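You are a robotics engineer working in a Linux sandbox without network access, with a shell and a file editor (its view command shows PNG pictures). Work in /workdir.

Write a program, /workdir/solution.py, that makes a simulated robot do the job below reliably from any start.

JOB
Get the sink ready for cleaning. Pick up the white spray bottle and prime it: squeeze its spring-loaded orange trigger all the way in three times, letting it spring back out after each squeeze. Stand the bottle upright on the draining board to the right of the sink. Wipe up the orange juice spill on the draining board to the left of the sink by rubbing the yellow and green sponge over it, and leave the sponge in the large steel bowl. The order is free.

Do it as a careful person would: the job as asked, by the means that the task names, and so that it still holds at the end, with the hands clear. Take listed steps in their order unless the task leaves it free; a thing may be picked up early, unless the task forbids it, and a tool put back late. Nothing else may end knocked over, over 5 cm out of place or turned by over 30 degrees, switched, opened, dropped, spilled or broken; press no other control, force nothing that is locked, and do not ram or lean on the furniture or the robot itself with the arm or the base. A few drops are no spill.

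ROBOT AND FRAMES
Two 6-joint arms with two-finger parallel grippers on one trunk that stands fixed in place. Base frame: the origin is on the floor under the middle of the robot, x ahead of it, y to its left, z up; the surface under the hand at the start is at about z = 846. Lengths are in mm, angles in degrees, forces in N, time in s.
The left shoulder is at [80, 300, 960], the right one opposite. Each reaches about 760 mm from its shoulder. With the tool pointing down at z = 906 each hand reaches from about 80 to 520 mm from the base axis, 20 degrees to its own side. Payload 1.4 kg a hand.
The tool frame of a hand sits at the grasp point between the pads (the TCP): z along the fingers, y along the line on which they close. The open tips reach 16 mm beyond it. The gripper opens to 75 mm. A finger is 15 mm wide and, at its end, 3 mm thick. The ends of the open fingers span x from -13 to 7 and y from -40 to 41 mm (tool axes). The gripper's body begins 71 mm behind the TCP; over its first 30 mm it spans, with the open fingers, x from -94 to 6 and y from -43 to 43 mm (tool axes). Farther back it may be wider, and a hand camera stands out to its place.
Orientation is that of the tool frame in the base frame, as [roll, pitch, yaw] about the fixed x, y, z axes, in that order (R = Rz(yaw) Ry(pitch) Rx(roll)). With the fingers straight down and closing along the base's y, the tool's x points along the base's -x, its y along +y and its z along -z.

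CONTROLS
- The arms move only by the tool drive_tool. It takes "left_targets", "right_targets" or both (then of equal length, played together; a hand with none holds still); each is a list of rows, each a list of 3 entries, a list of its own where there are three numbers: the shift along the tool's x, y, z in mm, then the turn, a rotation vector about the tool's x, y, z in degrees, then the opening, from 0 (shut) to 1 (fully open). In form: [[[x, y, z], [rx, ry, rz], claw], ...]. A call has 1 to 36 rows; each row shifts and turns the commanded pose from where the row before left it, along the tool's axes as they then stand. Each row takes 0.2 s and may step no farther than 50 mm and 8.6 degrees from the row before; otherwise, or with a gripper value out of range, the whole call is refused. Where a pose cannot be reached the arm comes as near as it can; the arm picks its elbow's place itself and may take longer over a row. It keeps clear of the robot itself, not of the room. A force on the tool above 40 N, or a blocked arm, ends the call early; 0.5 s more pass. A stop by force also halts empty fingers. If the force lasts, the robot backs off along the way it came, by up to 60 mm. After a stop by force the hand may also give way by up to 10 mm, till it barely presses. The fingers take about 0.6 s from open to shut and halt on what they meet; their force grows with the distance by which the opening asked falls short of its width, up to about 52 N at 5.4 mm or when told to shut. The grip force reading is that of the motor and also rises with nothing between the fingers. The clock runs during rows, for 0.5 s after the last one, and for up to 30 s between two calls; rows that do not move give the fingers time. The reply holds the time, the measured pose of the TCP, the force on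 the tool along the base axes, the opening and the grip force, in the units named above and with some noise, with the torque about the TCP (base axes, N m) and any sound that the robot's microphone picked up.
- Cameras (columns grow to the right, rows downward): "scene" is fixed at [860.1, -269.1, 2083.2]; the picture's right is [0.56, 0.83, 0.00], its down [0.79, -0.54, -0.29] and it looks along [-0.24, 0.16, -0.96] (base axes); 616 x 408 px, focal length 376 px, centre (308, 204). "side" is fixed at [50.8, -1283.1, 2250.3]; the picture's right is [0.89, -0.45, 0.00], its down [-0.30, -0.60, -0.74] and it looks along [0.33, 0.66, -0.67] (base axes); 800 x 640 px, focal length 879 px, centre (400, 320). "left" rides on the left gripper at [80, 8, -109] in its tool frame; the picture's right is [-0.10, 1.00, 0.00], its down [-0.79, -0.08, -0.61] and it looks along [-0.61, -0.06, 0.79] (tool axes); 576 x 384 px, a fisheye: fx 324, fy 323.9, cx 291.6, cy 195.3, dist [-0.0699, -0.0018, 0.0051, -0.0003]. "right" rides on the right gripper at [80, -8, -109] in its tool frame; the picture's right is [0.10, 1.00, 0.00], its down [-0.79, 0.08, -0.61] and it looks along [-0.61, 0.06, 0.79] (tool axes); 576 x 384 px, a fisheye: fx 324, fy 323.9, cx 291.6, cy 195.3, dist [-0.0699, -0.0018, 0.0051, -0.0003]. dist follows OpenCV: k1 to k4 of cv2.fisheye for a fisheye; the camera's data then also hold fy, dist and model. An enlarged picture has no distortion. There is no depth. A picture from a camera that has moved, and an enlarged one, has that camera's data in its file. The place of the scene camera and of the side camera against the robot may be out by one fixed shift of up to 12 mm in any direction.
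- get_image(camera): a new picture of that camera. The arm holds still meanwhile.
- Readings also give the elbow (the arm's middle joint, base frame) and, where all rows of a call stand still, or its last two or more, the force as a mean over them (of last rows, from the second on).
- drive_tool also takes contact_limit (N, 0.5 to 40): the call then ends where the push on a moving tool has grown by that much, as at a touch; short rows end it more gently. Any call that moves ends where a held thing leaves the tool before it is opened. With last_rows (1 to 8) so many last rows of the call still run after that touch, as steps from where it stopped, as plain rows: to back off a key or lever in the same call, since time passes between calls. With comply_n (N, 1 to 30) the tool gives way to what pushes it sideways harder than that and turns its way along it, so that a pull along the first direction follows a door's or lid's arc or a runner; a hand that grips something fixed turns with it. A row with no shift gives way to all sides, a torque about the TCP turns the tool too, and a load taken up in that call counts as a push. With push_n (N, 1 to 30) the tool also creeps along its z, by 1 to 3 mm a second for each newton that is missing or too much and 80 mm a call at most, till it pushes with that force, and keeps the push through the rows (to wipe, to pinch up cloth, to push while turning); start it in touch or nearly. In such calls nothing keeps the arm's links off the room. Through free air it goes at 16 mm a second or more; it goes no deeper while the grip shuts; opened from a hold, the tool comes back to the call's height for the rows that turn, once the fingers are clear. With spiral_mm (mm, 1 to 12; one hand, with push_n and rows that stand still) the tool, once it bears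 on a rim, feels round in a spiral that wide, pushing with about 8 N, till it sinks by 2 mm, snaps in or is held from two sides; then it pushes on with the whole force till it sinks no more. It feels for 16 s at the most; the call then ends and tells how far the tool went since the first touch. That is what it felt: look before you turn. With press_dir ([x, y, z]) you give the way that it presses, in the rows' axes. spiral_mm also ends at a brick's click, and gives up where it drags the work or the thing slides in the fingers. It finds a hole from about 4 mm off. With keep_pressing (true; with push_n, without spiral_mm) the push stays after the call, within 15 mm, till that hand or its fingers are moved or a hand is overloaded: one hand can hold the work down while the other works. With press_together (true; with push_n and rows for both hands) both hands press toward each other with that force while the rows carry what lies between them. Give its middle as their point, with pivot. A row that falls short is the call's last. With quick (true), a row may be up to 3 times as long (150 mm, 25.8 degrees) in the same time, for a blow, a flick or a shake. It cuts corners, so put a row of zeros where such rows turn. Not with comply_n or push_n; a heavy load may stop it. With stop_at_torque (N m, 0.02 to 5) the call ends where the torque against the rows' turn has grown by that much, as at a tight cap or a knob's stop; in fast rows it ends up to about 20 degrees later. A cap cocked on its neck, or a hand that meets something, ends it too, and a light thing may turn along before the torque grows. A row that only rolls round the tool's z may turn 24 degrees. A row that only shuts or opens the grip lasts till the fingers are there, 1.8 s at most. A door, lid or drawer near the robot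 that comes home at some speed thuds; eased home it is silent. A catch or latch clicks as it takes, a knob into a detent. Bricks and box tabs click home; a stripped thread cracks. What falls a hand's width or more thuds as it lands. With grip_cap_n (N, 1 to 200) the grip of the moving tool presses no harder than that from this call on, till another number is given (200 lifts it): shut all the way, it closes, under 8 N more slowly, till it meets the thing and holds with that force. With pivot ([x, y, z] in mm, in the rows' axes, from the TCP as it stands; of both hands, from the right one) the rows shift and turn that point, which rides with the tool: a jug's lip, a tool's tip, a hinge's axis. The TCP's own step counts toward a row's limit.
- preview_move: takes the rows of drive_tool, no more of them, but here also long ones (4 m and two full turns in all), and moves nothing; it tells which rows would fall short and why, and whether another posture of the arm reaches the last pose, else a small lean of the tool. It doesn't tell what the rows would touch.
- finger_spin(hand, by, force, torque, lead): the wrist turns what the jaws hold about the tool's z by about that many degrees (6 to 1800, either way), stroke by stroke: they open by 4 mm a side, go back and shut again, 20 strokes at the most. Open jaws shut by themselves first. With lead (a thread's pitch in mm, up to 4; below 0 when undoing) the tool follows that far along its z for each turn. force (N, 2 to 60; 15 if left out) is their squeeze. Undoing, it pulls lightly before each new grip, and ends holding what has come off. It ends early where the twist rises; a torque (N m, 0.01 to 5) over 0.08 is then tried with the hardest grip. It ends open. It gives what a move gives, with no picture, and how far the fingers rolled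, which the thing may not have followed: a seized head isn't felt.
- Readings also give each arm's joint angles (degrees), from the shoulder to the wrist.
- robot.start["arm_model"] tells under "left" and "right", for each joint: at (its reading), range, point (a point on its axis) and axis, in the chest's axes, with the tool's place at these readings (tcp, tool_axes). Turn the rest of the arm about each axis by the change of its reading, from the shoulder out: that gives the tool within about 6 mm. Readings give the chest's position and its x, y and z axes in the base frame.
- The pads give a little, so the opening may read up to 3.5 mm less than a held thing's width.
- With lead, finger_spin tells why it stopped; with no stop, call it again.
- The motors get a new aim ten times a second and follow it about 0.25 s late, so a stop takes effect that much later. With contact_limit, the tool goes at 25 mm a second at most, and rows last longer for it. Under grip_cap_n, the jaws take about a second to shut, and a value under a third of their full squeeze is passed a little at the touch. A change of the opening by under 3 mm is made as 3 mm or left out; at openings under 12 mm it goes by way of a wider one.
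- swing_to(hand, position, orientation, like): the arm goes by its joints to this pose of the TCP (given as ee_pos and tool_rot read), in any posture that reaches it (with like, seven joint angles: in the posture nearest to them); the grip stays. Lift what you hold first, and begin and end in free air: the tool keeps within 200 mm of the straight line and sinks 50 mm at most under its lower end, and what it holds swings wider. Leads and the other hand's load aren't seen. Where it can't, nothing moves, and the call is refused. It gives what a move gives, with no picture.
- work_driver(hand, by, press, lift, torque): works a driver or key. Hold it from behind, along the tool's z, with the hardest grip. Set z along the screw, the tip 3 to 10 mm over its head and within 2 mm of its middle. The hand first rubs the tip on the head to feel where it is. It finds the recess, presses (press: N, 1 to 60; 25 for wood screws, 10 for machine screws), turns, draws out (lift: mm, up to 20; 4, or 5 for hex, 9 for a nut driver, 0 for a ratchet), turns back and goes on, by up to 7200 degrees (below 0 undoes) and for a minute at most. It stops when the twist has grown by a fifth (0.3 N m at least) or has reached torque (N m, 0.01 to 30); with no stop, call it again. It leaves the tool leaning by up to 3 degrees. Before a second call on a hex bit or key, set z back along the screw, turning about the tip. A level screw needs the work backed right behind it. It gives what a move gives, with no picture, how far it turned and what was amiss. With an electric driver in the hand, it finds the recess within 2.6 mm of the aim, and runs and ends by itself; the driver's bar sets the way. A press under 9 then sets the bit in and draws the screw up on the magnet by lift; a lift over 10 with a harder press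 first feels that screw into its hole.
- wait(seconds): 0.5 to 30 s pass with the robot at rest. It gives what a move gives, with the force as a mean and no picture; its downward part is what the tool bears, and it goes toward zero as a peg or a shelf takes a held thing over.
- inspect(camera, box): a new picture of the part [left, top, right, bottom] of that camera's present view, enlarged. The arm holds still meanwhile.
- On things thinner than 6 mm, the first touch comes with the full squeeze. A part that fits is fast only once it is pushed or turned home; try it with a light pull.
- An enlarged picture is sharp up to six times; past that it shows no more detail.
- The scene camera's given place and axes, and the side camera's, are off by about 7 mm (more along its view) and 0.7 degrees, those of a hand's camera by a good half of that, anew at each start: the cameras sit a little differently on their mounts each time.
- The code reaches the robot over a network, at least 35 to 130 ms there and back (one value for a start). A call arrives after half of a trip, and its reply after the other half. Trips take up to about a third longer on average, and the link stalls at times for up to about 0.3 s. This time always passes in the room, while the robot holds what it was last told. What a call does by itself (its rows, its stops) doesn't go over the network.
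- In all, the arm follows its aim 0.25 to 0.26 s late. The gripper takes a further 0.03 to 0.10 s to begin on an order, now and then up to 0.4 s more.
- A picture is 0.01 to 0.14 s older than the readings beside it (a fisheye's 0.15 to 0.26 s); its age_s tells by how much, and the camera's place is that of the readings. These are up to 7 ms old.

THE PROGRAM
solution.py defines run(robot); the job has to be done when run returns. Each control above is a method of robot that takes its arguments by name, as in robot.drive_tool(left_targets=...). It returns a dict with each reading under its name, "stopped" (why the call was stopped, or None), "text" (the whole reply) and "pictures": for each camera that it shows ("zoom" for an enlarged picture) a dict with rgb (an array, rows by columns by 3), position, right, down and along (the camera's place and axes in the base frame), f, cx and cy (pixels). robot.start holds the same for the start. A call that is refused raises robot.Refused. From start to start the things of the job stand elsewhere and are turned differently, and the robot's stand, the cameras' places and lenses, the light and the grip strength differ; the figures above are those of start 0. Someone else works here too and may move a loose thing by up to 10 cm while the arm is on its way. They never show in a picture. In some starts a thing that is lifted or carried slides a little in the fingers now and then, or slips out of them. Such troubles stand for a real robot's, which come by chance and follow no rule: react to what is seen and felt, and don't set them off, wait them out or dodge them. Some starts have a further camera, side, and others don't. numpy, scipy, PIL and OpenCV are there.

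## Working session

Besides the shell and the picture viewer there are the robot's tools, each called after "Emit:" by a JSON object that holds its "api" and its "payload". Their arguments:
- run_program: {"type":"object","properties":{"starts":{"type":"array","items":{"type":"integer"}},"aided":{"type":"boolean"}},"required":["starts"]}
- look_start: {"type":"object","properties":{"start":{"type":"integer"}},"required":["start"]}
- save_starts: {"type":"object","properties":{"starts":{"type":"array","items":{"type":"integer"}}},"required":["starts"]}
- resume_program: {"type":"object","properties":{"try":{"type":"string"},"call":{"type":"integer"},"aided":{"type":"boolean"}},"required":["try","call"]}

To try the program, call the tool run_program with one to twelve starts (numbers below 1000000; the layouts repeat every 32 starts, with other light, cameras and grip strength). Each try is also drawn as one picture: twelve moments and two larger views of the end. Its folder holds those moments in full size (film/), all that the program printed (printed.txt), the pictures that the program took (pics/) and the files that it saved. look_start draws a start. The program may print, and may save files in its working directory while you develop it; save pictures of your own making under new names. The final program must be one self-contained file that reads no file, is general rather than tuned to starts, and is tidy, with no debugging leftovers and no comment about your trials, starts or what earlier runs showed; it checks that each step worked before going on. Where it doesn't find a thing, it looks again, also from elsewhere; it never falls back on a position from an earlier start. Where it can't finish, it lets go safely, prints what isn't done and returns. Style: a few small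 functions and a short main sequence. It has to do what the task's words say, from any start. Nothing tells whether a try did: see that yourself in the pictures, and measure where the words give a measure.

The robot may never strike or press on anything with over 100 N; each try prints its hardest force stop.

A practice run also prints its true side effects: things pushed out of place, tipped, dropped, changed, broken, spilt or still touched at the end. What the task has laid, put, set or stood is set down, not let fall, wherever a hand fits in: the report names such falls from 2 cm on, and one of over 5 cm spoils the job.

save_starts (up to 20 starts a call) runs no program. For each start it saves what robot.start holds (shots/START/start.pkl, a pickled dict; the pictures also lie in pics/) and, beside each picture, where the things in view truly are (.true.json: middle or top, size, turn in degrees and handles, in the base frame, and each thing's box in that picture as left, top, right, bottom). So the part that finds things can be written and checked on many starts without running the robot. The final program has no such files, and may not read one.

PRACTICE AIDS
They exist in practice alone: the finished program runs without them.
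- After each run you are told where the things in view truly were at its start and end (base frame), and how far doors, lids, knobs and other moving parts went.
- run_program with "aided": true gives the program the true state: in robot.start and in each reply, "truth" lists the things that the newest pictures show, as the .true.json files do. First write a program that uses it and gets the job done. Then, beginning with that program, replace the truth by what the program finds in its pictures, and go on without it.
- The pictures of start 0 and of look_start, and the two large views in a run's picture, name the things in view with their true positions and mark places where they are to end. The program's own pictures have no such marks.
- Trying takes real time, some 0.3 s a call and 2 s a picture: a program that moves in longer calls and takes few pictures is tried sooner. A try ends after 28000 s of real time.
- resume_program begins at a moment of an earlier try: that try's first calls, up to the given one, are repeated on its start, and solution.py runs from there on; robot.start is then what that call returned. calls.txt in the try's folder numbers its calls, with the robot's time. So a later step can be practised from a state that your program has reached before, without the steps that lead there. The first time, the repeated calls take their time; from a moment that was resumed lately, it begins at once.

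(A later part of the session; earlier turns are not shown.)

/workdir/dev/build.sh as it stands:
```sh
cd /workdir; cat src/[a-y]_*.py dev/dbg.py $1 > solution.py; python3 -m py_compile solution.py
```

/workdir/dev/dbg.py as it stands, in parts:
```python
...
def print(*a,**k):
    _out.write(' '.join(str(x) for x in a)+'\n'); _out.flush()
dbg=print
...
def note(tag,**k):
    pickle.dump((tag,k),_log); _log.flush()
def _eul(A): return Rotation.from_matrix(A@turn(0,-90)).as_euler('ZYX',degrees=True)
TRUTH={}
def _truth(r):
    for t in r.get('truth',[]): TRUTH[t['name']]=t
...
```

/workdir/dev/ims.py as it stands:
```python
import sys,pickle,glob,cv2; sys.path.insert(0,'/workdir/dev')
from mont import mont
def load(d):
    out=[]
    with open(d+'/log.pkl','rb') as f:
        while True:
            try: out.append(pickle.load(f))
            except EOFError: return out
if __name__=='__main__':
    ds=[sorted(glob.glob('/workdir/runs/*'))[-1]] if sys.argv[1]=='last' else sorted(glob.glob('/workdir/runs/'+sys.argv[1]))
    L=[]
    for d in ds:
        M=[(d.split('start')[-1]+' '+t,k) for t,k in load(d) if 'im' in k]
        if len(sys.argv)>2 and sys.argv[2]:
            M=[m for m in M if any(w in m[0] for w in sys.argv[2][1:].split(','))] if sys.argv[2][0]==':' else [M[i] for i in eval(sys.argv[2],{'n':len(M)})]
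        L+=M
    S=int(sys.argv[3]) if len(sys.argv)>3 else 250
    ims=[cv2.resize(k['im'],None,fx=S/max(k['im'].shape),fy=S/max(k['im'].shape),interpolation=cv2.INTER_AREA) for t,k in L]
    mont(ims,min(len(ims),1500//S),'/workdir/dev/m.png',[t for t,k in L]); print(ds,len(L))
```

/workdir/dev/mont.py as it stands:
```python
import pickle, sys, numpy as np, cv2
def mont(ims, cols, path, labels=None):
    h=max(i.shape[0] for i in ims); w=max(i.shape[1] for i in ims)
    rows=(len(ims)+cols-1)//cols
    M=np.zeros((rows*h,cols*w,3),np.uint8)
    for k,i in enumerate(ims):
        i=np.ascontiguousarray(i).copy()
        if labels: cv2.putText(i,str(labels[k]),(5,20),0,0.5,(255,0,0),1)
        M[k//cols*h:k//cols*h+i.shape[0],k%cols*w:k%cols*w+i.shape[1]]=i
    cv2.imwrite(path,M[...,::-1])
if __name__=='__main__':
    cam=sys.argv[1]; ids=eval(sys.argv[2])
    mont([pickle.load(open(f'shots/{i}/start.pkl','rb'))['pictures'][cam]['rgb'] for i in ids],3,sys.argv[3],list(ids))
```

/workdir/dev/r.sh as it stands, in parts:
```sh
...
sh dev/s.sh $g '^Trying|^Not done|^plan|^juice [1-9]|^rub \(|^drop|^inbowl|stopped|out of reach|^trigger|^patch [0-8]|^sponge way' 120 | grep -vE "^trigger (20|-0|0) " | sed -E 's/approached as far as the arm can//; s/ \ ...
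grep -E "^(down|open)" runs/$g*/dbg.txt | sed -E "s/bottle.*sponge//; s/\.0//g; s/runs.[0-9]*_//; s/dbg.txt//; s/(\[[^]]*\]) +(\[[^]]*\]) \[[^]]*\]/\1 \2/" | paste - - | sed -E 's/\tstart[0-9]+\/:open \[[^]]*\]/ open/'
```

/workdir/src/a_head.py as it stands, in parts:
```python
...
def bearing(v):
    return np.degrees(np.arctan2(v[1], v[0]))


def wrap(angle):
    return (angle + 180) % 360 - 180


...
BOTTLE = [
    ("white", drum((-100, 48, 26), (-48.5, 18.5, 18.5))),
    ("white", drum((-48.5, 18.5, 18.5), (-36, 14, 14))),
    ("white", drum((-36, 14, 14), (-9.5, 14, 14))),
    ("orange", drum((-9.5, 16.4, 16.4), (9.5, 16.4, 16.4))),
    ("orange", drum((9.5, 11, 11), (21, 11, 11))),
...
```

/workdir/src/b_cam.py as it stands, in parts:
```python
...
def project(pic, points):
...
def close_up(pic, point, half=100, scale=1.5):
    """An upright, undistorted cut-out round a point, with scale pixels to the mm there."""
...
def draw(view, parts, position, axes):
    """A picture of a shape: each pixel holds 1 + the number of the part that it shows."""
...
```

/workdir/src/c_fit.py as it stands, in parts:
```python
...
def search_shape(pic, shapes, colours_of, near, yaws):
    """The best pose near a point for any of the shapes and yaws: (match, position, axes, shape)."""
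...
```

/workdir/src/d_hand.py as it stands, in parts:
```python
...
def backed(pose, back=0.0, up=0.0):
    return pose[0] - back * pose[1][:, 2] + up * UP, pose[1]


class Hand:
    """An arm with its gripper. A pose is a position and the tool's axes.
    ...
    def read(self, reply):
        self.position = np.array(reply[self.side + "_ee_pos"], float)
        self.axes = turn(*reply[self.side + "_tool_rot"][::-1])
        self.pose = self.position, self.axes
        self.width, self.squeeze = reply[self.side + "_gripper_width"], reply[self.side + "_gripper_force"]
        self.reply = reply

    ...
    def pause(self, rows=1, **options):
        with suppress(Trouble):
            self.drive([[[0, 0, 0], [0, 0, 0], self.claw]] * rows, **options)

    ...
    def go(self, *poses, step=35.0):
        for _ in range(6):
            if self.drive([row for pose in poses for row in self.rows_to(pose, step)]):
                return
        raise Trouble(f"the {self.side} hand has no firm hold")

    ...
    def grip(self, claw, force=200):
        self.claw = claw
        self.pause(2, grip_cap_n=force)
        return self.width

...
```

View /workdir/dev/m.png

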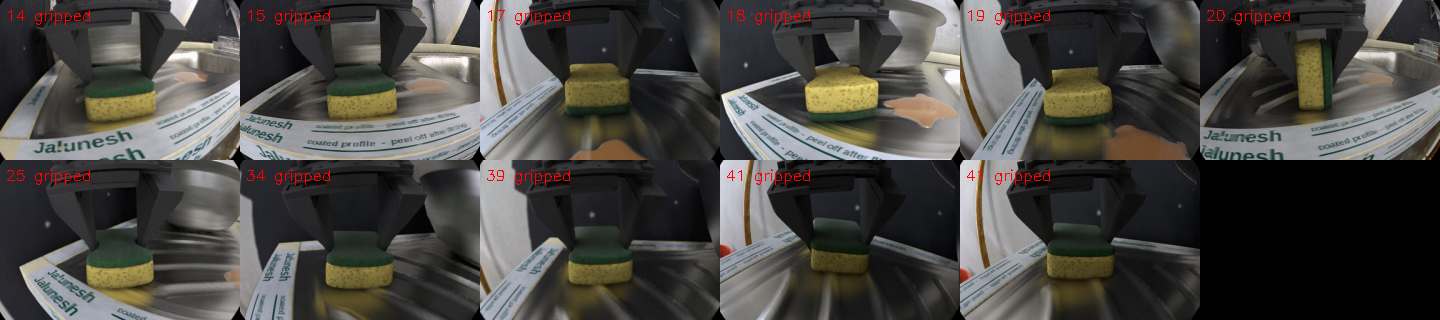

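```bash
cd /workdir; grep -E "^juice|^rub|^sponge|^gripped|^sink|^levelled" runs/022_start41/dbg.txt | cut -c1-200; for s in 41 25 17; do echo == $s; grep -E "^trigger|click|^lifted|left the tool" runs/022_start$s/dbg.txt | sed -E "s/\{'name.*'centre'/centre/; s/'size.*'yaw'/yaw/; s/lag.*\] w/w/" | cut -c1-190; done; python3 dev/ims.py '022_start[24][15]' ':pinch' 240
```

```text
sink [616.   98.  847.2] [605.0, -285.0, 846.0] lens [-0.7  1.6 -0.4] [-0.  -1.2 -0. ]
levelled [679.5 519.8 992.2]
levelled [679.7 520.4 992.2]
sponge left score 5712 [395.9 602.5 876.5] yaw 119.0 in tool [-11.8  70.5 120.9] truth [395.0, 599.0, 863.0] None None
sponge way 118 60 -26 -12 24
sponge left score 4408 [395.6 600.6 871.6] yaw 118.4 in tool [ 1.1 -5.3 94.9] truth [395.0, 599.0, 863.0] None None
sponge left score 2944 [394.3 600.6 870.1] yaw 118.9 in tool [-18.6   3.4  58.1] truth [395.0, 599.0, 863.0] None None
gripped [406.3 577.8 878.2] bottle [[542.0, -289.0, 981.0], -180.0, 0] sponge [396.0, 600.0, 863.0] [850.0, 875.0, 876.0, 876.0] bowl [[675.0, 521.0, 919.0], 0]
juice 3716 mm2 [402.  366.  847.2] [474.  458.  847.2]
juice 3820 mm2 [394.  336.  847.2] [568.  464.  847.2]
rub (20, 100) -3.2515834966738453
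levelled [679.2 519.9 992.2]
sponge left score 5902 [381.9 602.3 874.8] yaw 113.4 in tool [  6.1  71.5 115.9] truth [379.0, 598.0, 864.0] None None
sponge way 113 54 -14 -6 38
sponge left score 4003 [379.7 598.2 873.3] yaw 112.9 in tool [ 8.2 -3.8 83.7] truth [379.0, 598.0, 864.0] None None
sponge left score 3547 [378.6 598.  871.3] yaw 113.2 in tool [-5.9  0.7 50.1] truth [379.0, 598.0, 864.0] None None
gripped [383.5 585.3 878.4] bottle [[542.0, -289.0, 981.0], -180.0, 0] sponge [378.0, 598.0, 864.0] [850.0, 876.0, 854.0, 851.0] bowl [[675.0, 521.0, 919.0], 0]
juice 3068 mm2 [402.  378.  847.2] [472.  458.  847.2]
juice 3600 mm2 [394.  380.  847.2] [464.  464.  847.2]
rub (10, 30) 15.421381387448712
rub [394.5 443.  872.7] bottle [[542.0, -289.0, 981.0], -180.0, 0] sponge [415.0, 438.0, 862.0] [850.0, 875.0, 865.0, 850.0] bowl [[675.0, 521.0, 919.0], 0]
juice 0 mm2
juice 0 mm2
== 41
  r t135.2 n9 p[ 528.9   43.  1085.1] e[33.7 21.7  1. ] w0.0 g39.4 f[-0.8 -0.6  0. ]  ['stopped in row 7 (right hand): the held thing left the tool; the commanded pose is now the measured on
Trying again: the right hand was stopped in row 7 (right hand): the held thing left the tool; the commanded pose is now the measured one.
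lifted [ 505.7   -4.4 1025.7] bottle [[507.0, -12.0, 894.0], -145.0, 3] sponge [395.0, 599.0, 863.0] [850.0, 863.0, 850.0, 850.0] bowl [[675.0, 521.0, 919.0], 0]
trigger -0.0 74.5 centre: [515.0, -27.0, 894.0], yaw: -147.0, 'tilt': 4, 'foot_top_z': [757.0, 1032.0]}
  l t220.9 n2 p[506.  -12.3 970.6] e[-53.4   6.4  -1.8] w45.6 g34.0 f[-2.7  2.4  1.7] {'grip_cap_n': 35} ['heard: click']
trigger 20.0 45.4 centre: [521.0, -28.0, 897.0], yaw: -148.0, 'tilt': 4, 'foot_top_z': [759.0, 1036.0]}
  l t226.7 n2 p[494.  -16.3 954.1] e[-56.1   9.8  -0.6] w29.0 g31.5 f[-1.1 -2.8 -0.6] {'grip_cap_n': 35} ['heard: click', 'stopped in row 2 (left hand): the held thing left the tool; the com
trigger -0.0 29.0 centre: [508.0, -32.0, 884.0], yaw: -148.0, 'tilt': 4, 'foot_top_z': [746.0, 1021.0]}
trigger -0.0 32.5 centre: [507.0, -31.0, 879.0], yaw: -147.0, 'tilt': 3, 'foot_top_z': [742.0, 1017.0]}
lifted [ 506.2   -3.3 1013.3] bottle [[506.0, -16.0, 882.0], -145.0, 3] sponge [395.0, 599.0, 863.0] [850.0, 863.0, 850.0, 850.0] bowl [[675.0, 521.0, 919.0], 0]
trigger -0.0 75.0 centre: [515.0, -28.0, 885.0], yaw: -146.0, 'tilt': 5, 'foot_top_z': [748.0, 1023.0]}
  l t317.9 n2 p[509.2 -10.  961.7] e[-51.8   6.4  -2. ] w47.7 g31.3 f[-5.1  2.9  0.3] {'grip_cap_n': 35} ['heard: click']
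trigger 20.0 47.7 centre: [522.0, -27.0, 888.0], yaw: -147.0, 'tilt': 5, 'foot_top_z': [750.0, 1026.0]}
== 25
lifted [ 495.7   -2.7 1018.4] bottle [[490.0, -3.0, 903.0], -144.0, 0] sponge [397.0, 588.0, 863.0] [850.0, 850.0, 863.0, 850.0] bowl [[675.0, 521.0, 919.0], 0]
trigger -0.0 74.6 centre: [493.0, -9.0, 903.0], yaw: -145.0, 'tilt': 1, 'foot_top_z': [767.0, 1039.0]}
trigger -0.0 27.4 centre: [493.0, -7.0, 903.0], yaw: -145.0, 'tilt': 1, 'foot_top_z': [768.0, 1039.0]}
lifted [ 491.9   -5.2 1014. ] bottle [[482.0, -9.0, 896.0], -143.0, 2] sponge [397.0, 588.0, 863.0] [850.0, 850.0, 863.0, 850.0] bowl [[675.0, 521.0, 919.0], 0]
trigger -0.0 74.9 centre: [485.0, -12.0, 899.0], yaw: -144.0, 'tilt': 2, 'foot_top_z': [762.0, 1036.0]}
  l t234.3 n2 p[477.6  -1.4 983.2] e[-52.8   6.2  -1.6] w50.9 g30.9 f[-4.4  3.1  0. ] {'grip_cap_n': 35} ['heard: click']
trigger 20.0 50.9 centre: [488.0, -12.0, 901.0], yaw: -145.0, 'tilt': 1, 'foot_top_z': [765.0, 1037.0]}
  l t239.4 n2 p[477.5  -2.1 982.6] e[-52.6   6.5  -2.7] w50.6 g28.5 f[-2.2  1.6  0.9] {'grip_cap_n': 35} ['heard: click']
trigger 20.0 50.6 centre: [488.0, -10.0, 902.0], yaw: -145.0, 'tilt': 1, 'foot_top_z': [766.0, 1037.0]}
  l t244.4 n2 p[478.   -1.9 983. ] e[-52.5   6.5  -2.4] w50.6 g29.5 f[-1.3  1.9 -0.5] {'grip_cap_n': 35} ['heard: click']
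trigger 20.0 50.6 centre: [488.0, -10.0, 902.0], yaw: -145.0, 'tilt': 1, 'foot_top_z': [767.0, 1038.0]}
== 17
lifted [ 497.2  -47.5 1023.8] bottle [[490.0, -52.0, 908.0], -143.0, 2] sponge [389.0, 485.0, 862.0] [876.0, 876.0, 876.0, 876.0] bowl [[675.0, 471.0, 919.0], 0]
trigger -0.0 75.0 centre: [494.0, -61.0, 907.0], yaw: -144.0, 'tilt': 2, 'foot_top_z': [770.0, 1044.0]}
  l t130.6 n2 p[467.9 -54.7 976.1] e[-55.3  10.   -1.2] w16.8 g0.7 f[-2.6  1.   0.4] {'grip_cap_n': 35} ['heard: click', 'stopped in row 1 (left hand): the held thing left the tool; the comm
trigger -0.0 0.0 centre: [494.0, -80.0, 890.0], yaw: -146.0, 'tilt': 3, 'foot_top_z': [753.0, 1027.0]}
  l t135.9 n2 p[473.9 -52.1 982.8] e[-54.    8.6  -1.4] w51.0 g30.9 f[-1.9  0.5 -0.3] {'grip_cap_n': 35} ['heard: click']
trigger 20.0 51.0 centre: [485.0, -74.0, 887.0], yaw: -145.0, 'tilt': 2, 'foot_top_z': [750.0, 1024.0]}
  l t140.8 n2 p[473.4 -52.3 982.1] e[-54.1   8.7  -1.5] w51.0 g31.6 f[-0.8 -0.3 -0.5] {'grip_cap_n': 35} ['heard: click']
trigger 20.0 51.0 centre: [485.0, -73.0, 886.0], yaw: -145.0, 'tilt': 2, 'foot_top_z': [750.0, 1023.0]}
['/workdir/runs/022_start25', '/workdir/runs/022_start41'] 12
```

View /workdir/dev/m.png

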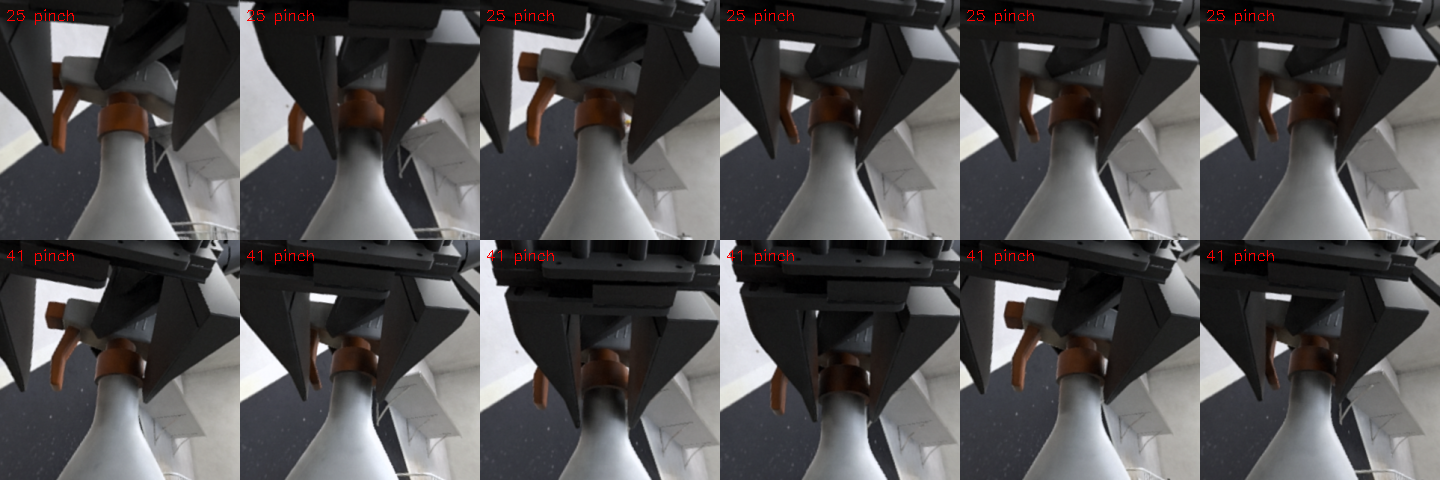

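```bash
cd /workdir; for s in 25 17 41; do echo == $s; grep -n "grip_cap_n.*35\|grip_cap_n=35" runs/022_start$s/calls.txt | head -2 | cut -c1-200; done; n=$(grep -n "35" runs/022_start25/calls.txt | head -1); sed -n 1,3p runs/022_start25/calls.txt | cut -c1-200; for s in 25 17; do grep -B12 -m1 "^trigger" runs/022_start$s/dbg.txt | cut -c1-200; done
```

```text
== 25
== 17
== 41
1 2.0 s drive_tool
2 2.8 s drive_tool
3 2.8 s get_image
sight left score 1304 [ 477.2   -6.3 1008.7] yaw 39.4 in tool [-43.8 -13.  126. ] truth [490.0, -3.0, 903.0] -144.0 0
  l t131.9 n3 p[415.4  58.2 994.6] e[-51.5  12.9  -6.2] lag[36.9 -8.9  0.8] [ 0.9 -6.9  6.2] w74.6 g0.1 f[-2.9  2.1 -0.3]  
  l t132.6 n1 p[437.1  49.7 994.9] e[-50.6   7.1  -1.5] lag[35.2 -7.6  1.2] [ 0.2 -6.7  6.4] w74.6 g0.1 f[-2.   0.6  1.4]  
  l t133.4 n1 p[438.5  49.3 997.5] e[-50.7   6.1  -0.1] lag[33.8 -7.5 -1. ] [ 0.1 -6.6  6.2] w74.6 g0.0 f[0.5 0.9 2. ]  
sight left score 1253 [ 475.3   -6.  1008.6] yaw 38.1 in tool [-18.1  -6.6  64.5] truth [489.0, -3.0, 903.0] -144.0 0
  l t136.2 n2 p[450.2  27.6 983.5] e[-51.4   6.6  -0.2] lag[39.5 -8.6  8.1] [ 0.3 -7.1  6.4] w74.6 g0.1 f[-3.8  2.9  0.5]  
  l t137.0 n1 p[452.4  26.  985.6] e[-51.4   6.7  -0.2] lag[37.3 -7.8 13. ] [ 0.4 -7.7  6.6] w74.6 g0.0 f[-0.2  1.1 -2.6]  
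  l t137.8 n1 p[453.8  25.6 988.4] e[-51.4   6.4  -0.1] lag[35.9 -7.  15.5] [ 0.5 -7.9  6.7] w74.6 g0.0 f[-0.9  1.  -2.4]  
sight left score 942 [ 476.7   -6.8 1009.5] yaw 41.8 in tool [-25.3  -2.5  37.1] truth [489.0, -3.0, 903.0] -144.0 0
  l t141.0 n2 p[470.    8.8 997.5] e[-50.2   4.7   0.9] lag[36.5 -9.5  7.8] [ 0.  -6.7  5.7] w74.6 g0.1 f[-7.7  5.8  2.2]  
  l t141.8 n1 p[470.9   6.8 996.2] e[-50.3   4.8   0.6] lag[35.6 -9.4  3.5] [-0.1 -5.7  5.3] w74.6 g0.1 f[-4.1  2.6  1.5]  
  l t142.6 n1 p[471.2   6.5 994.2] e[-50.4   5.3   0.2] lag[35.3 -9.4  1. ] [-0.2 -5.2  5.2] w74.6 g0.1 f[-5.9  5.5  2.4]  
trigger -0.0 74.6 {'name': 'spray bottle', 'centre': [493.0, -9.0, 903.0], 'size': [111.0, 58.0, 270.0], 'yaw': -145.0, 'tilt': 1, 'foot_top_z': [767.0, 1039.0]}
  r t108.8 n2 p[524.9  24.3 940.2] e[24.9 41.1  0.3] lag[ 1.7 -0.7  6.4] [-0.3 -0.9 -0.4] w24.0 g53.2 f[1.  0.5 0.6] {'grip_cap_n': 200} 
  r t111.2 n9 p[ 497.2  -47.5 1023.8] e[36.  40.   0.3] lag[14.8 10.  62.4] [ -0.2 -11.2  -1.7] w23.8 g52.9 f[ 9.6  5.3 -4.3]  
lifted [ 497.2  -47.5 1023.8] bottle [[490.0, -52.0, 908.0], -143.0, 2] sponge [389.0, 485.0, 862.0] [876.0, 876.0, 876.0, 876.0] bowl [[675.0, 471.0, 919.0], 0]
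  l t114.3 n12 p[ 442.4   58.1 1036.1] e[-53.7   6.5  -0.4] lag[ 1.1 -4.5  4.2] [-0.3 -0.5  0.4] w75.0 g0.1 f[-3.8  2.7 -0.4]  
  l t115.2 n2 p[444.7  56.3 994.5] e[-53.7   5.6   0.2] lag[-1.2 -2.7 -4.2] [-0.3  0.4 -0.2] w75.0 g0.1 f[-4.2  2.4  3. ]  
sight left score 1220 [ 475.4  -59.  1012.5] yaw 38.0 in tool [-29.3 -43.3 108.8] truth [490.0, -53.0, 907.0] -143.0 2
  l t118.8 n3 p[ 450.1   -0.5 1000.1] e[-52.3   5.6   0.4] lag[ 1.8 -2.4 -0.8] [ 0.3  0.4 -0.4] w75.0 g0.1 f[-4.1  3.4  1.2]  
  l t119.6 n1 p[ 451.9   -2.5 1000. ] e[-51.8   5.9   0. ] lag[ 1.4 -2.4 -1.4] [ 0.1  0.4 -0.3] w75.0 g0.0 f[-2.9  2.9  0.7]  
sight left score 1247 [ 475.1  -57.7 1011.2] yaw 38.9 in tool [-17.1 -15.8  56.3] truth [489.0, -53.0, 907.0] -143.0 2
  l t123.3 n2 p[469.4 -24.6 997.3] e[-51.4   5.8   0.3] lag[ 1.7 -2.5 -3.2] [ 0.1  0.5 -0.5] w75.0 g0.0 f[-3.6  1.9  0.4]  
sight left score 1001 [ 476.4  -59.5 1011.4] yaw 40.3 in tool [-17.2 -16.1  30. ] truth [489.0, -53.0, 907.0] -143.0 2
  l t127.0 n2 p[485.8 -44.8 993.6] e[-51.3   6.1   0.1] lag[ 2.  -3.5 -1.8] [ 0.4  0.2 -0.4] w75.0 g0.1 f[0.  3.1 0.2]  
trigger -0.0 75.0 {'name': 'spray bottle', 'centre': [494.0, -61.0, 907.0], 'size': [111.0, 58.0, 270.0], 'yaw': -144.0, 'tilt': 2, 'foot_top_z': [770.0, 1044.0]}
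```

```bash
cd /workdir; grep -h -A1 "^trigger -0.0 7" runs/02[012]*/dbg.txt | grep -oE "w[0-9.]+ g[0-9.]+" | tr '\n' ';'; echo; for d in runs/02[012]*; do echo -n "$(basename $d): "; grep -B6 -m1 "^trigger" $d/dbg.txt | grep "^sight" | tail -1 | grep -oE "score [0-9]+|yaw [-0-9.]+|in tool \[[^]]*\]" | tr '\n' ' '; grep -m2 "^trigger" $d/dbg.txt | sed -E "s/\{.*'yaw': ([-0-9.]+), 'tilt': ([0-9]+).*/y\1 t\2/" | tr '\n' ' '; echo; done
```

```text
w49.4 g31.5;w50.0 g31.2;w52.5 g31.3;w52.0 g31.3;w31.5 g30.5;w48.3 g31.2;w50.2 g27.8;w52.4 g33.8;w52.2 g31.4;w48.6 g31.3;w53.5 g35.0;w53.2 g30.5;w47.2 g31.7;w52.7 g31.6;w54.0 g34.0;w16.8 g0.7;w53.2 g31.3;w54.0 g32.5;w49.0 g30.6;w27.4 g31.5;w50.9 g30.9;w53.2 g32.3;w51.7 g33.5;w45.6 g34.0;w47.7 g31.3;
020_start12: score 934 yaw 36.9 in tool [-19.6 -13.7  34.1] trigger -0.0 74.9 y-147.0 t2 trigger 20.0 49.4 y-148.0 t2 
020_start13: score 792 yaw 39.0 in tool [-20.8 -14.6  31.1] trigger -0.0 74.9 y-148.0 t3 trigger 20.0 50.0 y-149.0 t2 
020_start16: score 867 yaw 38.5 in tool [-18.9 -15.5  25.1] trigger -0.0 74.6 y-143.0 t2 trigger 20.0 52.5 y-144.0 t2 
020_start26: score 1079 yaw 38.6 in tool [-20.8 -17.8  26.5] trigger -0.0 75.0 y-144.0 t2 trigger 20.0 52.0 y-144.0 t2 
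020_start27: score 1030 yaw 42.2 in tool [-22.1 -15.3  30.1] trigger -0.0 74.5 y-148.0 t4 trigger -0.0 31.5 y-148.0 t4 
020_start8: score 770 yaw 39.1 in tool [-22.3 -15.5  29.1] trigger -0.0 74.8 y-146.0 t1 trigger 20.0 50.2 y-147.0 t1 
021_start11: score 867 yaw 37.7 in tool [-19.6 -14.4  29.5] trigger -0.0 75.0 y-144.0 t1 trigger 20.0 52.4 y-144.0 t1 
021_start21: score 923 yaw 44.1 in tool [-21.5 -14.4  28.5] trigger -0.0 75.0 y-144.0 t3 trigger 20.0 52.2 y-144.0 t3 
021_start27: score 1023 yaw 42.5 in tool [-23.1 -14.8  30.6] trigger -0.0 74.5 y-148.0 t4 trigger 20.0 48.6 y-149.0 t4 
021_start29: score 912 yaw 38.1 in tool [-21.2 -14.3  26.2] trigger -0.0 75.0 y-146.0 t2 trigger 20.0 53.5 y-146.0 t1 
021_start3: score 578 yaw 39.7 in tool [-18.8 -15.4  27.9] trigger -0.0 75.0 y-143.0 t1 trigger 20.0 53.2 y-143.0 t1 
021_start9: score 890 yaw 40.7 in tool [-17.3 -15.2  28.1] trigger -0.0 74.5 y-145.0 t3 trigger 20.0 47.2 y-146.0 t5 
022_start14: score 828 yaw 35.0 in tool [-18.6 -16.4  27.7] trigger -0.0 75.0 y-146.0 t0 trigger 20.0 52.7 y-146.0 t0 
022_start15: score 786 yaw 35.7 in tool [-21.7 -14.5  26.4] trigger -0.0 74.7 y-146.0 t3 trigger 20.0 54.0 y-146.0 t2 
022_start17: score 1001 yaw 40.3 in tool [-17.2 -16.1  30. ] trigger -0.0 75.0 y-144.0 t2 trigger -0.0 0.0 y-146.0 t3 
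022_start18: score 407 yaw 40.2 in tool [-24.2 -14.4  31. ] trigger -0.0 74.8 y-147.0 t3 trigger 20.0 53.2 y-147.0 t3 
022_start19: score 586 yaw 36.2 in tool [-25.  -15.1  27.9] trigger -0.0 74.9 y-148.0 t3 trigger 20.0 54.0 y-148.0 t3 
022_start20: score 981 yaw 41.1 in tool [-18.8 -16.1  28.9] trigger -0.0 74.9 y-144.0 t1 trigger 20.0 49.0 y-144.0 t1 
022_start25: score 942 yaw 41.8 in tool [-25.3  -2.5  37.1] trigger -0.0 74.6 y-145.0 t1 trigger -0.0 27.4 y-145.0 t1 
022_start34: score 884 yaw 40.4 in tool [-18.5 -15.8  26.5] trigger -0.0 74.9 y-142.0 t1 trigger 20.0 53.2 y-142.0 t1 
022_start39: score 533 yaw 40.7 in tool [-23.  -17.8  28.7] trigger -0.0 74.9 y-147.0 t3 trigger 20.0 51.7 y-147.0 t2 
022_start41: score 905 yaw 40.2 in tool [-17.4 -16.9  30.4] trigger -0.0 74.5 y-147.0 t4 trigger 20.0 45.4 y-148.0 t4 
```

```bash
cd /workdir; grep -E "^  l t" runs/022_start25/dbg.txt | awk '{t=substr($2,2)+0; if(t>70 && t<131) print}' | cut -c1-420; echo; grep -hE -A2 "out of reach" runs/022_start{15,17}/dbg.txt runs/021_start9/dbg.txt | cut -c1-330
```

```text
  l t73.2 n11 p[514.8  42.8 953.5] e[-89.3  40.6   0.7] lag[-1.8 -0.8 -2. ] [-0.7 -0.6 -0.7] w24.0 g52.6 f[ 8.5 -1.7  3.7]  
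  l t74.1 n1 p[515.2  44.  952.7] e[-89.3  40.6   0.6] lag[-0.4 -1.2 -1.2] [-0.7 -0.6 -0.6] w24.0 g52.6 f[-12.6   1.7  -4.2]  
  l t75.5 n2 p[514.8  43.4 953.9] e[-89.6  40.6   0.4] lag[ 0.  -0.6 -2.4] [-0.4 -0.6 -0.4] w74.6 g0.1 f[-3.6  0.  -0.7] {'grip_cap_n': 200} 
  l t76.9 n4 p[ 514.   104.  1008.3] e[-89.3  40.4   1.2] lag[ 0.8  0.1 -5.4] [-0.7 -0.4 -1.2] w74.6 g0.0 f[-9.9  0.2 -4.4]  
  l t78.0 n2 p[ 542.    98.  1047.5] e[-82.4  37.8  11.9] lag[0. 0. 0.] [0. 0. 0.] w74.6 g0.0 f[-11.3  -0.6  -7.9]  ['left hand out of reach, approached as far as the arm can: row 2 (row 2: joint 4 at its end (1 is at the shoulder); short by 5.0 mm and 0.0 degrees)']
  l t81.4 n14 p[ 256.6  303.4 1073.7] e[ 2.8 68.7  3.6] lag[ 23.4  -3.4 -33.7] [-2.8 -8.7 -3.6] w74.6 g0.0 f[1.5 0.1 1.3]  
  l t95.7 n2 p[ 256.1  303.9 1073.4] e[ 3.1 68.8  3.6] lag[ 23.9  -3.9 -33.4] [-3.1 -8.8 -3.6] w74.6 g0.1 f[ 0.9 -0.3  1. ]  
  l t127.4 n12 p[ 414.5  106.6 1040. ] e[-54.3  12.4  -6.3] lag[27.5 -8.2 -5.1] [ 0.3 -6.4  6.3] w74.6 g0.0 f[-5.   0.   1.4]  
  l t128.4 n2 p[407.6 106.8 992.1] e[-54.7  12.3  -6.3] lag[34.4 -8.4 -7.2] [ 0.7 -6.3  6.3] w74.6 g0.0 f[-0.4 -0.5  3.3]  

  l t32.2 n10 p[ 424.7   66.1 1029.3] e[41.3 31.8  0.1] lag[0. 0. 0.] [0. 0. 0.] w75.1 g0.1 f[-4.7  9.9 -4.4]  ['left hand out of reach, approached as far as the arm can: row 10 (row 10: joint 4 at its end (1 is at the shoulder); short by 11.0 mm and 2.0 degrees)']
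  l t33.1 n2 p[430.8  53.4 986.9] e[43.1 29.6  0. ] lag[-0.5  0.4 -2.2] [-0.1  0.4 -0. ] w75.1 g0.0 f[-4.1  9.6 -3.1]  
sight left score 2123 [506.1 109.3 916.8] yaw -127.0 in tool [ 14.8 -10.4 115.6] truth [499.0, 104.0, 832.0] 52.0 0
--
  r t166.4 n4 p[ 312.  -214.7 1105. ] e[-35.9  53.1 -14.2] lag[0. 0. 0.] [0. 0. 0.] w74.8 g0.0 f[-2.5 -4.1 -5.7]  ['right hand out of reach, approached as far as the arm can: row 4 (row 4: joint 4 at its end (1 is at the shoulder); short by 11.0 mm and 2.0 degrees)']
survey right score 993 [ 509.4 -349.9 1066.7] yaw -2.8 in tool [-164.7  -34.5  174.1] truth [504.0, -348.0, 981.0] -180.0 0
  r t172.7 n4 p[ 282.3 -299.4 1041.6] e[-1.7 60.1 -1.2] lag[-2.3 -0.6 -1.6] [ 1.7 -0.1  1.2] w74.8 g0.1 f[1.4 1.2 4.4]  
--
  l t32.5 n14 p[ 499.2  158.6 1041.3] e[-86.7  41.    0.9] lag[0. 0. 0.] [0. 0. 0.] w74.9 g0.1 f[-10.5  -0.3  -5.7]  ['left hand out of reach, approached as far as the arm can: row 14 (row 14: joint 4 at its end (1 is at the shoulder); short by 8.0 mm and 3.0 degrees)']
  l t33.5 n2 p[503.8 154.1 994.7] e[-90.6  39.9  -0.8] lag[ 1.4 -0.9 -0.7] [0.4 0.1 0.8] w74.9 g0.0 f[ 4.3 -0.6  3.5]  
sight left score 402 [500.2   8.6 912.4] yaw -91.9 in tool [-30.3  -2.2 163.9] truth [499.0, 27.0, 832.0] 89.0 0
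```

```bash
cd /workdir; python3 - <<'E'
import glob,re,numpy as np
np.set_printoptions(precision=1,suppress=True)
for d in sorted(glob.glob('runs/02[012]*')):
    L=open(d+'/dbg.txt').read().split('\n')
    for i,l in enumerate(L):
        if l.startswith('trigger -0.0 7'):
            s=[x for x in L[:i] if x.startswith('sight')][-1]; p=[x for x in L[:i] if x.startswith('plan')][-1]
            a=np.array(eval(re.search(r'truth (\[.*?\])',s)[1])); b=np.array(eval(re.search(r"'centre': (\[.*?\])",l)[1]))
            n=[x for x in L[i+1:] if x.startswith('trigger')][0]; c=np.array(eval(re.search(r"'centre': (\[.*?\])",n)[1]))
            R=np.array([[.81,.59,0],[.59,-.81,0],[0,0,1]])
            print(d[5:],p[11:20],'approach',R@(b-a),'squeeze',R@(c-b),n[8:18],re.search(r'f\[.*?\]',L[i-1])[0])
E
grep -nE " (12[67]|13[01])\.[0-9] s" runs/022_start17/calls.txt; grep -nE " (21[5-9]|22[01])\.[0-9] s" runs/022_start41/calls.txt
```

```text
020_start12 (0, 30) 3 approach [-3.6 27.1  0. ] squeeze [5.2 1.3 3. ] 20.0 49.4  f[-4.8  5.9  1.2]
020_start13 (-12, 22) approach [-2.4 16.9 -1. ] squeeze [4.9 3.5 5. ] 20.0 50.0  f[-6.5  5.1 -0.2]
020_start16 (-12, 35) approach [-0.4  2.2  0. ] squeeze [3. 1. 2.] 20.0 52.5  f[-7.1  4.8  0.9]
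020_start26 (0, 40) 3 approach [-0.5  5.8  0. ] squeeze [2.2 0.4 1. ] 20.0 52.0  f[-5.7  4.1  1.7]
020_start27 (-22, 22) approach [-4.2 27.9  0. ] squeeze [ 5.  -0.1  4. ] -0.0 31.5  f[-5.4  7.9 -1.4]
020_start27 (0, 35) 3 approach [-3.8 25.7  1. ] squeeze [3.8 1.5 2. ] 20.0 48.3  f[-4.1  5.2  1.1]
020_start8 (-12, 22) approach [-1.4 13.8  0. ] squeeze [5.5 2.7 4. ] 20.0 50.2  f[-6.9  4.6  1.1]
021_start11 (0, 35) 3 approach [-0.4  2.2  0. ] squeeze [1.6 1.2 1. ] 20.0 52.4  f[-4.7  5.7  0.3]
021_start21 (0, 40) 3 approach [-3.  12.7  0. ] squeeze [ 4.2 -0.7  1. ] 20.0 52.2  f[-6.   6.9 -0.2]
021_start27 (-22, 22) approach [-3.  26.3  0. ] squeeze [2.7 3.2 2. ] 20.0 48.6  f[-10.8   9.4  -0.3]
021_start29 (12, 35)  approach [-0.9  8.   0. ] squeeze [3. 1. 2.] 20.0 53.5  f[-6.7  5.4  2. ]
021_start3 (0, 30) 3 approach [-1.3  5.2  0. ] squeeze [3.6 0.1 1. ] 20.0 53.2  f[-5.2  5.6  0.9]
021_start9 (0, 40) 3 approach [-0.7 23.1  0. ] squeeze [8.  0.9 2. ] 20.0 47.2  f[-4.5  5.6 -0.8]
022_start14 (0, 40) 3 approach [-0.7  9.4  0. ] squeeze [ 2. -1.  1.] 20.0 52.7  f[-5.7  5.6  0. ]
022_start15 (0, 35) 3 approach [-0.1  3.6  0. ] squeeze [3.6 0.1 2. ] 20.0 54.0  f[-4.9  5.6  0.1]
022_start17 (0, 40) 3 approach [-0.7  9.4  0. ] squeeze [-11.2  15.4 -17. ] -0.0 0.0 { f[0.  3.1 0.2]
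022_start18 (0, 40) 3 approach [-0.4 29.5  1. ] squeeze [3.6 0.1 2. ] 20.0 53.2  f[-4.7  8.1  2.3]
022_start19 (-22, 22) approach [-1.5  8.8  0. ] squeeze [3.8 1.5 2. ] 20.0 54.0  f[-4.2  2.7  0.4]
022_start20 (0, 40) 3 approach [-1.8 11.1  0. ] squeeze [3.8 1.5 2. ] 20.0 49.0  f[-8.   8.  -0.1]
022_start25 (0, 35) 3 approach [-0.3  7.2  0. ] squeeze [ 1.2 -1.6  0. ] -0.0 27.4  f[-5.9  5.5  2.4]
022_start25 (0, 30) 3 approach [0.1 5.  0. ] squeeze [2.4 1.8 2. ] 20.0 50.9  f[-5.2  4.9  0.7]
022_start34 (0, 40) 3 approach [0. 0. 0.] squeeze [3.6 0.1 1. ] 20.0 53.2  f[-4.   3.6  1.3]
022_start39 (0, 40) 3 approach [-2.3 21.9  0. ] squeeze [5.8 0.5 2. ] 20.0 51.7  f[-4.8  6.9  0.9]
022_start41 (0, 30) 3 approach [-1.  16.6  0. ] squeeze [4.3 4.3 3. ] 20.0 45.4  f[-3.3  3.9  0.5]
022_start41 (0, 35) 3 approach [-1.  16.6  1. ] squeeze [6.3 3.3 3. ] 20.0 47.7  f[-0.9  4.5  0.1]
80:80 127.0 s drive_tool
81:81 127.7 s drive_tool
82:82 127.8 s get_image
83:83 130.6 s drive_tool
84:84 131.3 s drive_tool
85:85 131.4 s get_image
121:121 217.2 s drive_tool
122:122 218.0 s drive_tool
123:123 218.8 s drive_tool
124:124 218.8 s get_image
125:125 220.9 s drive_tool
126:126 221.7 s drive_tool
127:127 221.7 s get_image
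```

```bash
cd /workdir; cat > dev/tp.py <<'E'
import sys,glob,os,time; sys.path.insert(0,'/workdir/dev')
exec(''.join(open(f).read() for f in sorted(glob.glob('src/[a-f]_*.py'))))
from ims import load
from mont import mont
from multiprocessing import Pool
cv2.setNumThreads(1)
np.set_printoptions(precision=1,suppress=True,linewidth=170)
def overlay(view,parts,P,A):
    c=draw(view,parts,P,A); im=view['rgb'].copy(); im=np.uint8(255*(im/255)**.6); im[cv2.morphologyEx(c,cv2.MORPH_GRADIENT,np.ones((2,2)))>0]=[255,0,255]; return im
def job(d):
    L=load(d); out=[]
    for i,(t,k) in enumerate(L):
        if t=='pinch' and L[i-1][0]=='sight':
            s,P,A,_=search_shape(k['pic'],[BOTTLE],bottle_colours,k['P'],bearing(k['A'][:,0])+np.array([-12,0,12]))
            p,a=k['hp']; q=L[i-1][1]
            out.append((d[5:],round(s),(P-p)@a,wrap(bearing(A[:,0])-bearing(a[:,2])).round(1),(q['P']-p)@a,overlay(close_up(k['pic'],P,80,1.5),BOTTLE,P,A)))
    return out
if __name__=='__main__':
    with Pool(2) as p: R=sum(p.map(job,sorted(glob.glob('runs/'+sys.argv[1]))),[])
    for r in R: print(*r[:5])
    mont([r[5] for r in R],6,'dev/m.png',[r[0] for r in R])
E
python3 dev/tp.py '02[012]*'; grep -B7 -m1 "^trigger" runs/022_start18/dbg.txt | cut -c1-170
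```

```text
020_start12 1012 [-24.3 -20.4  25.5] 89.4 [-21.9 -17.    1.9]
020_start13 866 [-22.1 -19.6  16.1] 86.4 [-21.  -16.9   2.5]
020_start16 608 [-21.5 -17.7   5.3] 91.6 [-19.4 -17.2   2.8]
020_start26 707 [-22.4 -14.8   7.8] 91.5 [-20.1 -14.5   2.6]
020_start27 976 [-29.8 -23.8  35.7] 94.9 [-22.1 -17.6   3.7]
020_start27 937 [-29.1 -20.8  30.9] 97.5 [-22.3 -16.6   2.4]
020_start8 745 [-21.8 -18.4  13. ] 86.5 [-20.7 -17.3   3.1]
021_start11 563 [-20.  -13.6   5.9] 93.6 [-17.9 -13.7   2.5]
021_start21 845 [-21.1 -16.8  12.9] 94.4 [-20.8 -13.5   2.5]
021_start27 1040 [-24.3 -20.5  25.8] 92.8 [-22.6 -16.4   3.3]
021_start29 792 [-23.  -18.3  12.5] 93.8 [-19.6 -16.6   2.7]
021_start3 543 [-21.3 -17.5   9.2] 92.0 [-20.2 -16.    4. ]
021_start9 939 [-20.9 -18.1  24.2] 93.2 [-18.7 -15.9   4.7]
022_start14 606 [-21.1 -17.7  12.7] 92.4 [-19.4 -17.9   4.1]
022_start15 706 [-20.7 -19.5   7.3] 90.7 [-19.9 -17.2   3.3]
022_start17 736 [-21.  -16.9  14.7] 95.2 [-18.5 -16.6   3.6]
022_start18 439 [-26.5 -18.9  25.2] 92.5 [-23.4 -16.7   2.4]
022_start19 529 [-23.6 -19.7   8.5] 87.2 [-20.9 -17.7   2.2]
022_start20 765 [-25.3 -18.   17.1] 99.0 [-21.1 -15.3   2.4]
022_start25 824 [-16.8  -5.9  20.2] 93.9 [-17.   -4.1  12.1]
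022_start25 859 [-20.7 -16.9   7.3] 94.0 [-20.6 -17.6   2.7]
022_start34 606 [-22.9 -15.6   6.4] 96.9 [-19.3 -15.9   1.9]
022_start39 602 [-23.4 -20.9  16.1] 89.2 [-23.4 -16.9   1.8]
022_start41 800 [-20.4 -20.6  18.4] 93.1 [-19.  -18.7   3.1]
022_start41 722 [-28.4 -20.6  22.4] 98.6 [-20.4 -18.5   2.7]
  l t136.0 n2 p[497.1 -37.5 969.4] e[-52.5   5.3   0.6] lag[ 0.1 -3.8 -1.3] [-0.1  0.3 -0.5] w75.0 g0.0 f[-5.1  4.9  1.4]  
  l t136.8 n1 p[496.5 -38.6 968.6] e[-52.5   5.5   0.3] lag[-0.5 -4.2 -3.3] [-0.3  0.6 -0.7] w75.0 g0.1 f[-2.9  3.   1.4]  
  l t137.6 n1 p[494.7 -41.3 964.7] e[-53.    6.1  -0.1] lag[ 0.5 -2.2 -1.6] [-0.1  0.4 -0.5] w75.0 g0.1 f[-1.4  2.2  0.2]  
sight left score 407 [503.3 -76.8 985.3] yaw 40.2 in tool [-24.2 -14.4  31. ] truth [486.0, -60.0, 897.0] -144.0 2
  l t140.9 n2 p[510.4 -61.8 961.3] e[-53.4   7.1  -0.6] lag[ 2.9 -6.1  2.2] [ 0.6 -0.6 -0. ] w75.0 g0.0 f[-7.8  7.3  0.4]  
  l t141.7 n1 p[511.9 -62.2 962. ] e[-52.8   7.2  -0.7] lag[ 3.9 -7.4  5.6] [ 0.8 -1.5  0.6] w75.0 g0.0 f[-5.9  7.3  1. ]  
  l t142.6 n1 p[513.2 -62.5 961.9] e[-52.6   6.9  -0.5] lag[ 3.9 -8.4  9.1] [ 0.8 -2.2  0.9] w74.8 g0.1 f[-4.7  8.1  2.3]  
trigger -0.0 74.8 {'name': 'spray bottle', 'centre': [503.0, -84.0, 898.0], 'size': [111.0, 58.0, 270.0], 'yaw': -147.0, 'tilt': 3, 'foot_top_z': [761.0, 1036.0]}
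```

View /workdir/dev/m.png

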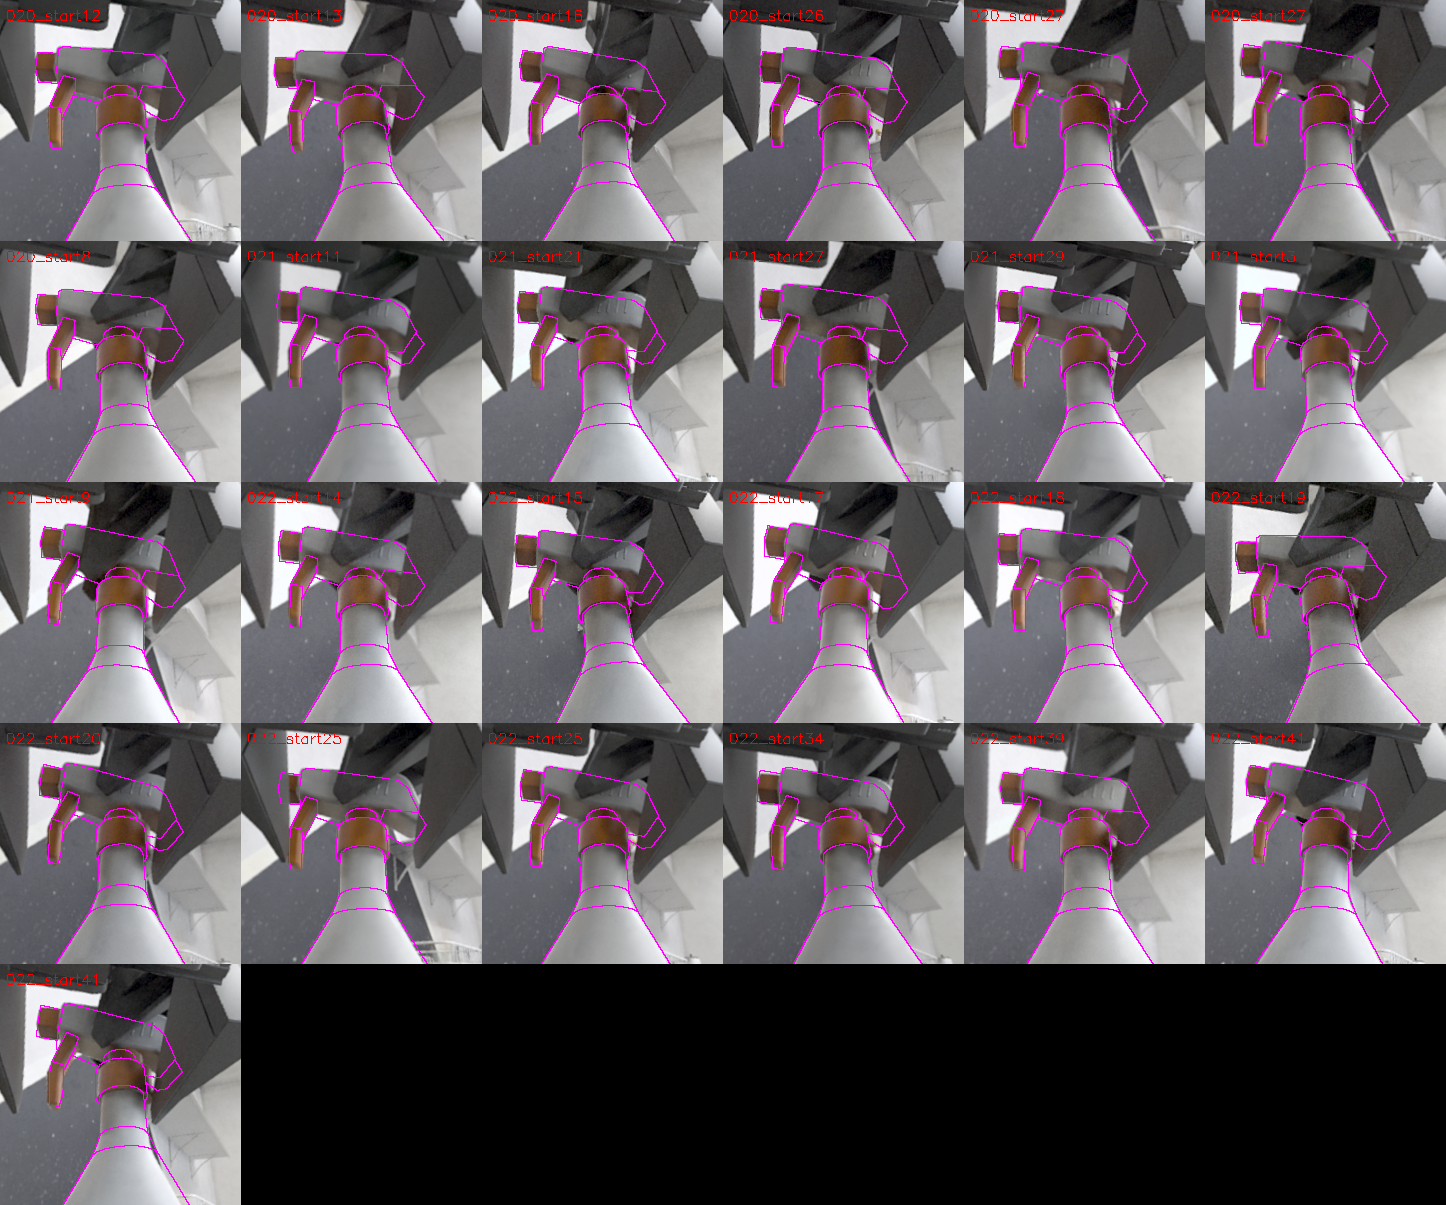

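```bash
cd /workdir; grep -nE " (13[6-9]|14[0-6])\.[0-9] s" runs/022_start18/calls.txt | tr '\n' ';'; cat > dev/x_look.py <<'E'


def run(robot):
    L,R=Hand(robot,'left'),Hand(robot,'right')
    def shots(tag):
        r=robot.get_image(camera='right'); _truth(r); print(tag,TRUTH.get('spray bottle'),TRUTH.get('spray bottle trigger',{}).get('now'))
        note(tag,im=r['pictures']['right']['rgb'][::-1,::-1])
        for cam in ('scene','side'):
            try: pic=robot.get_image(camera=cam)['pictures'][cam]
            except Exception as e: continue
            p=L.position+[-30,10,40]; u,v=project(pic,p); k=170*pic['f']/np.linalg.norm(p-pic['position'])
            note(tag+cam,im=robot.inspect(camera=cam,box=[int(u-k),int(v-k),int(u+k),int(v+k)])['pictures']['zoom']['rgb'])
        L.pause(); R.read(L.reply); print('R',R.position,_eul(R.axes),'L',L.position)
    shots('open')
    L.grip(0,35); shots('shut')
    L.grip(1); L.go(backed(L.goal,30)); shots('back')
E
sh dev/build.sh dev/x_look.py
```

```text
77:77 136.0 s drive_tool;78:78 136.8 s drive_tool;79:79 137.6 s drive_tool;80:80 138.4 s drive_tool;81:81 138.5 s get_image;82:82 140.9 s drive_tool;83:83 141.7 s drive_tool;84:84 142.6 s drive_tool;85:85 143.4 s drive_tool;86:86 143.5 s get_image;87:87 145.3 s drive_tool;88:88 146.1 s drive_tool;89:89 146.2 s get_image;
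```

Emit:
{"api": "resume_program", "payload": {"try": "022_start18", "call": 84, "aided": true}}

```text
start 18: the program ran to its end; ended at 151 s after 21 calls; force stops 0; side effects: spray trigger was pressed out of turn; spray is still touched; sponge was laid on the spill, not wiped over it; picture: runs/023_start18/film.png
truly, at the start (base frame, mm): spray bottle middle [536.0, -34.0, 832.0], turned 6.0 degrees; spray bottle trigger middle [499.0, -38.0, 922.0], turned to -0.0 degrees (shut 0.0, open 20.0); right draining board top [605.0, -335.0, 846.0], turned -90.0 degrees; sponge middle [406.0, 461.0, 862.0]; large steel bowl middle [675.0, 471.0, 919.0], turned -90.0 degrees; black cupboard door middle [321.0, 331.0, 473.0], turned to 0.0 degrees (shut 0.0, open 92.0); white cupboard door middle [321.0, -211.0, 473.0], turned to 0.0 degrees (shut 0.0, open 110.0)
truly, at the end (base frame, mm): spray bottle middle [489.0, -62.0, 898.0], turned -144.0 degrees; spray bottle trigger middle [521.0, -40.0, 987.0], turned to -0.0 degrees (shut 0.0, open 20.0); right draining board top [605.0, -335.0, 846.0], turned -90.0 degrees; sponge middle [406.0, 461.0, 862.0]; large steel bowl middle [675.0, 471.0, 919.0], turned -90.0 degrees; tap lever middle [865.0, 38.0, 1234.0], turned to 0.0 degrees (shut 0.0, open 90.0)
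truly, parts that move: spray bottle trigger turns from 0 (shut) to 20 (open) degrees: -0 at the start, -0 to 20 on the way, -0 at the end; black cupboard door turns from 0 (shut) to 92 (open) degrees: 0 at the start, 0 to 0 on the way, 0 at the end; white cupboard door turns from 0 (shut) to 110 (open) degrees: 0 at the start, 0 to 0 on the way, 0 at the end; stop cock turns from 0 (shut) to 90 (open) degrees: 90 at the start, 90 to 90 on the way, 90 at the end; tap lever turns from 0 (shut) to 90 (open) degrees: 0 at the start, 0 to 0 on the way, 0 at the end
```

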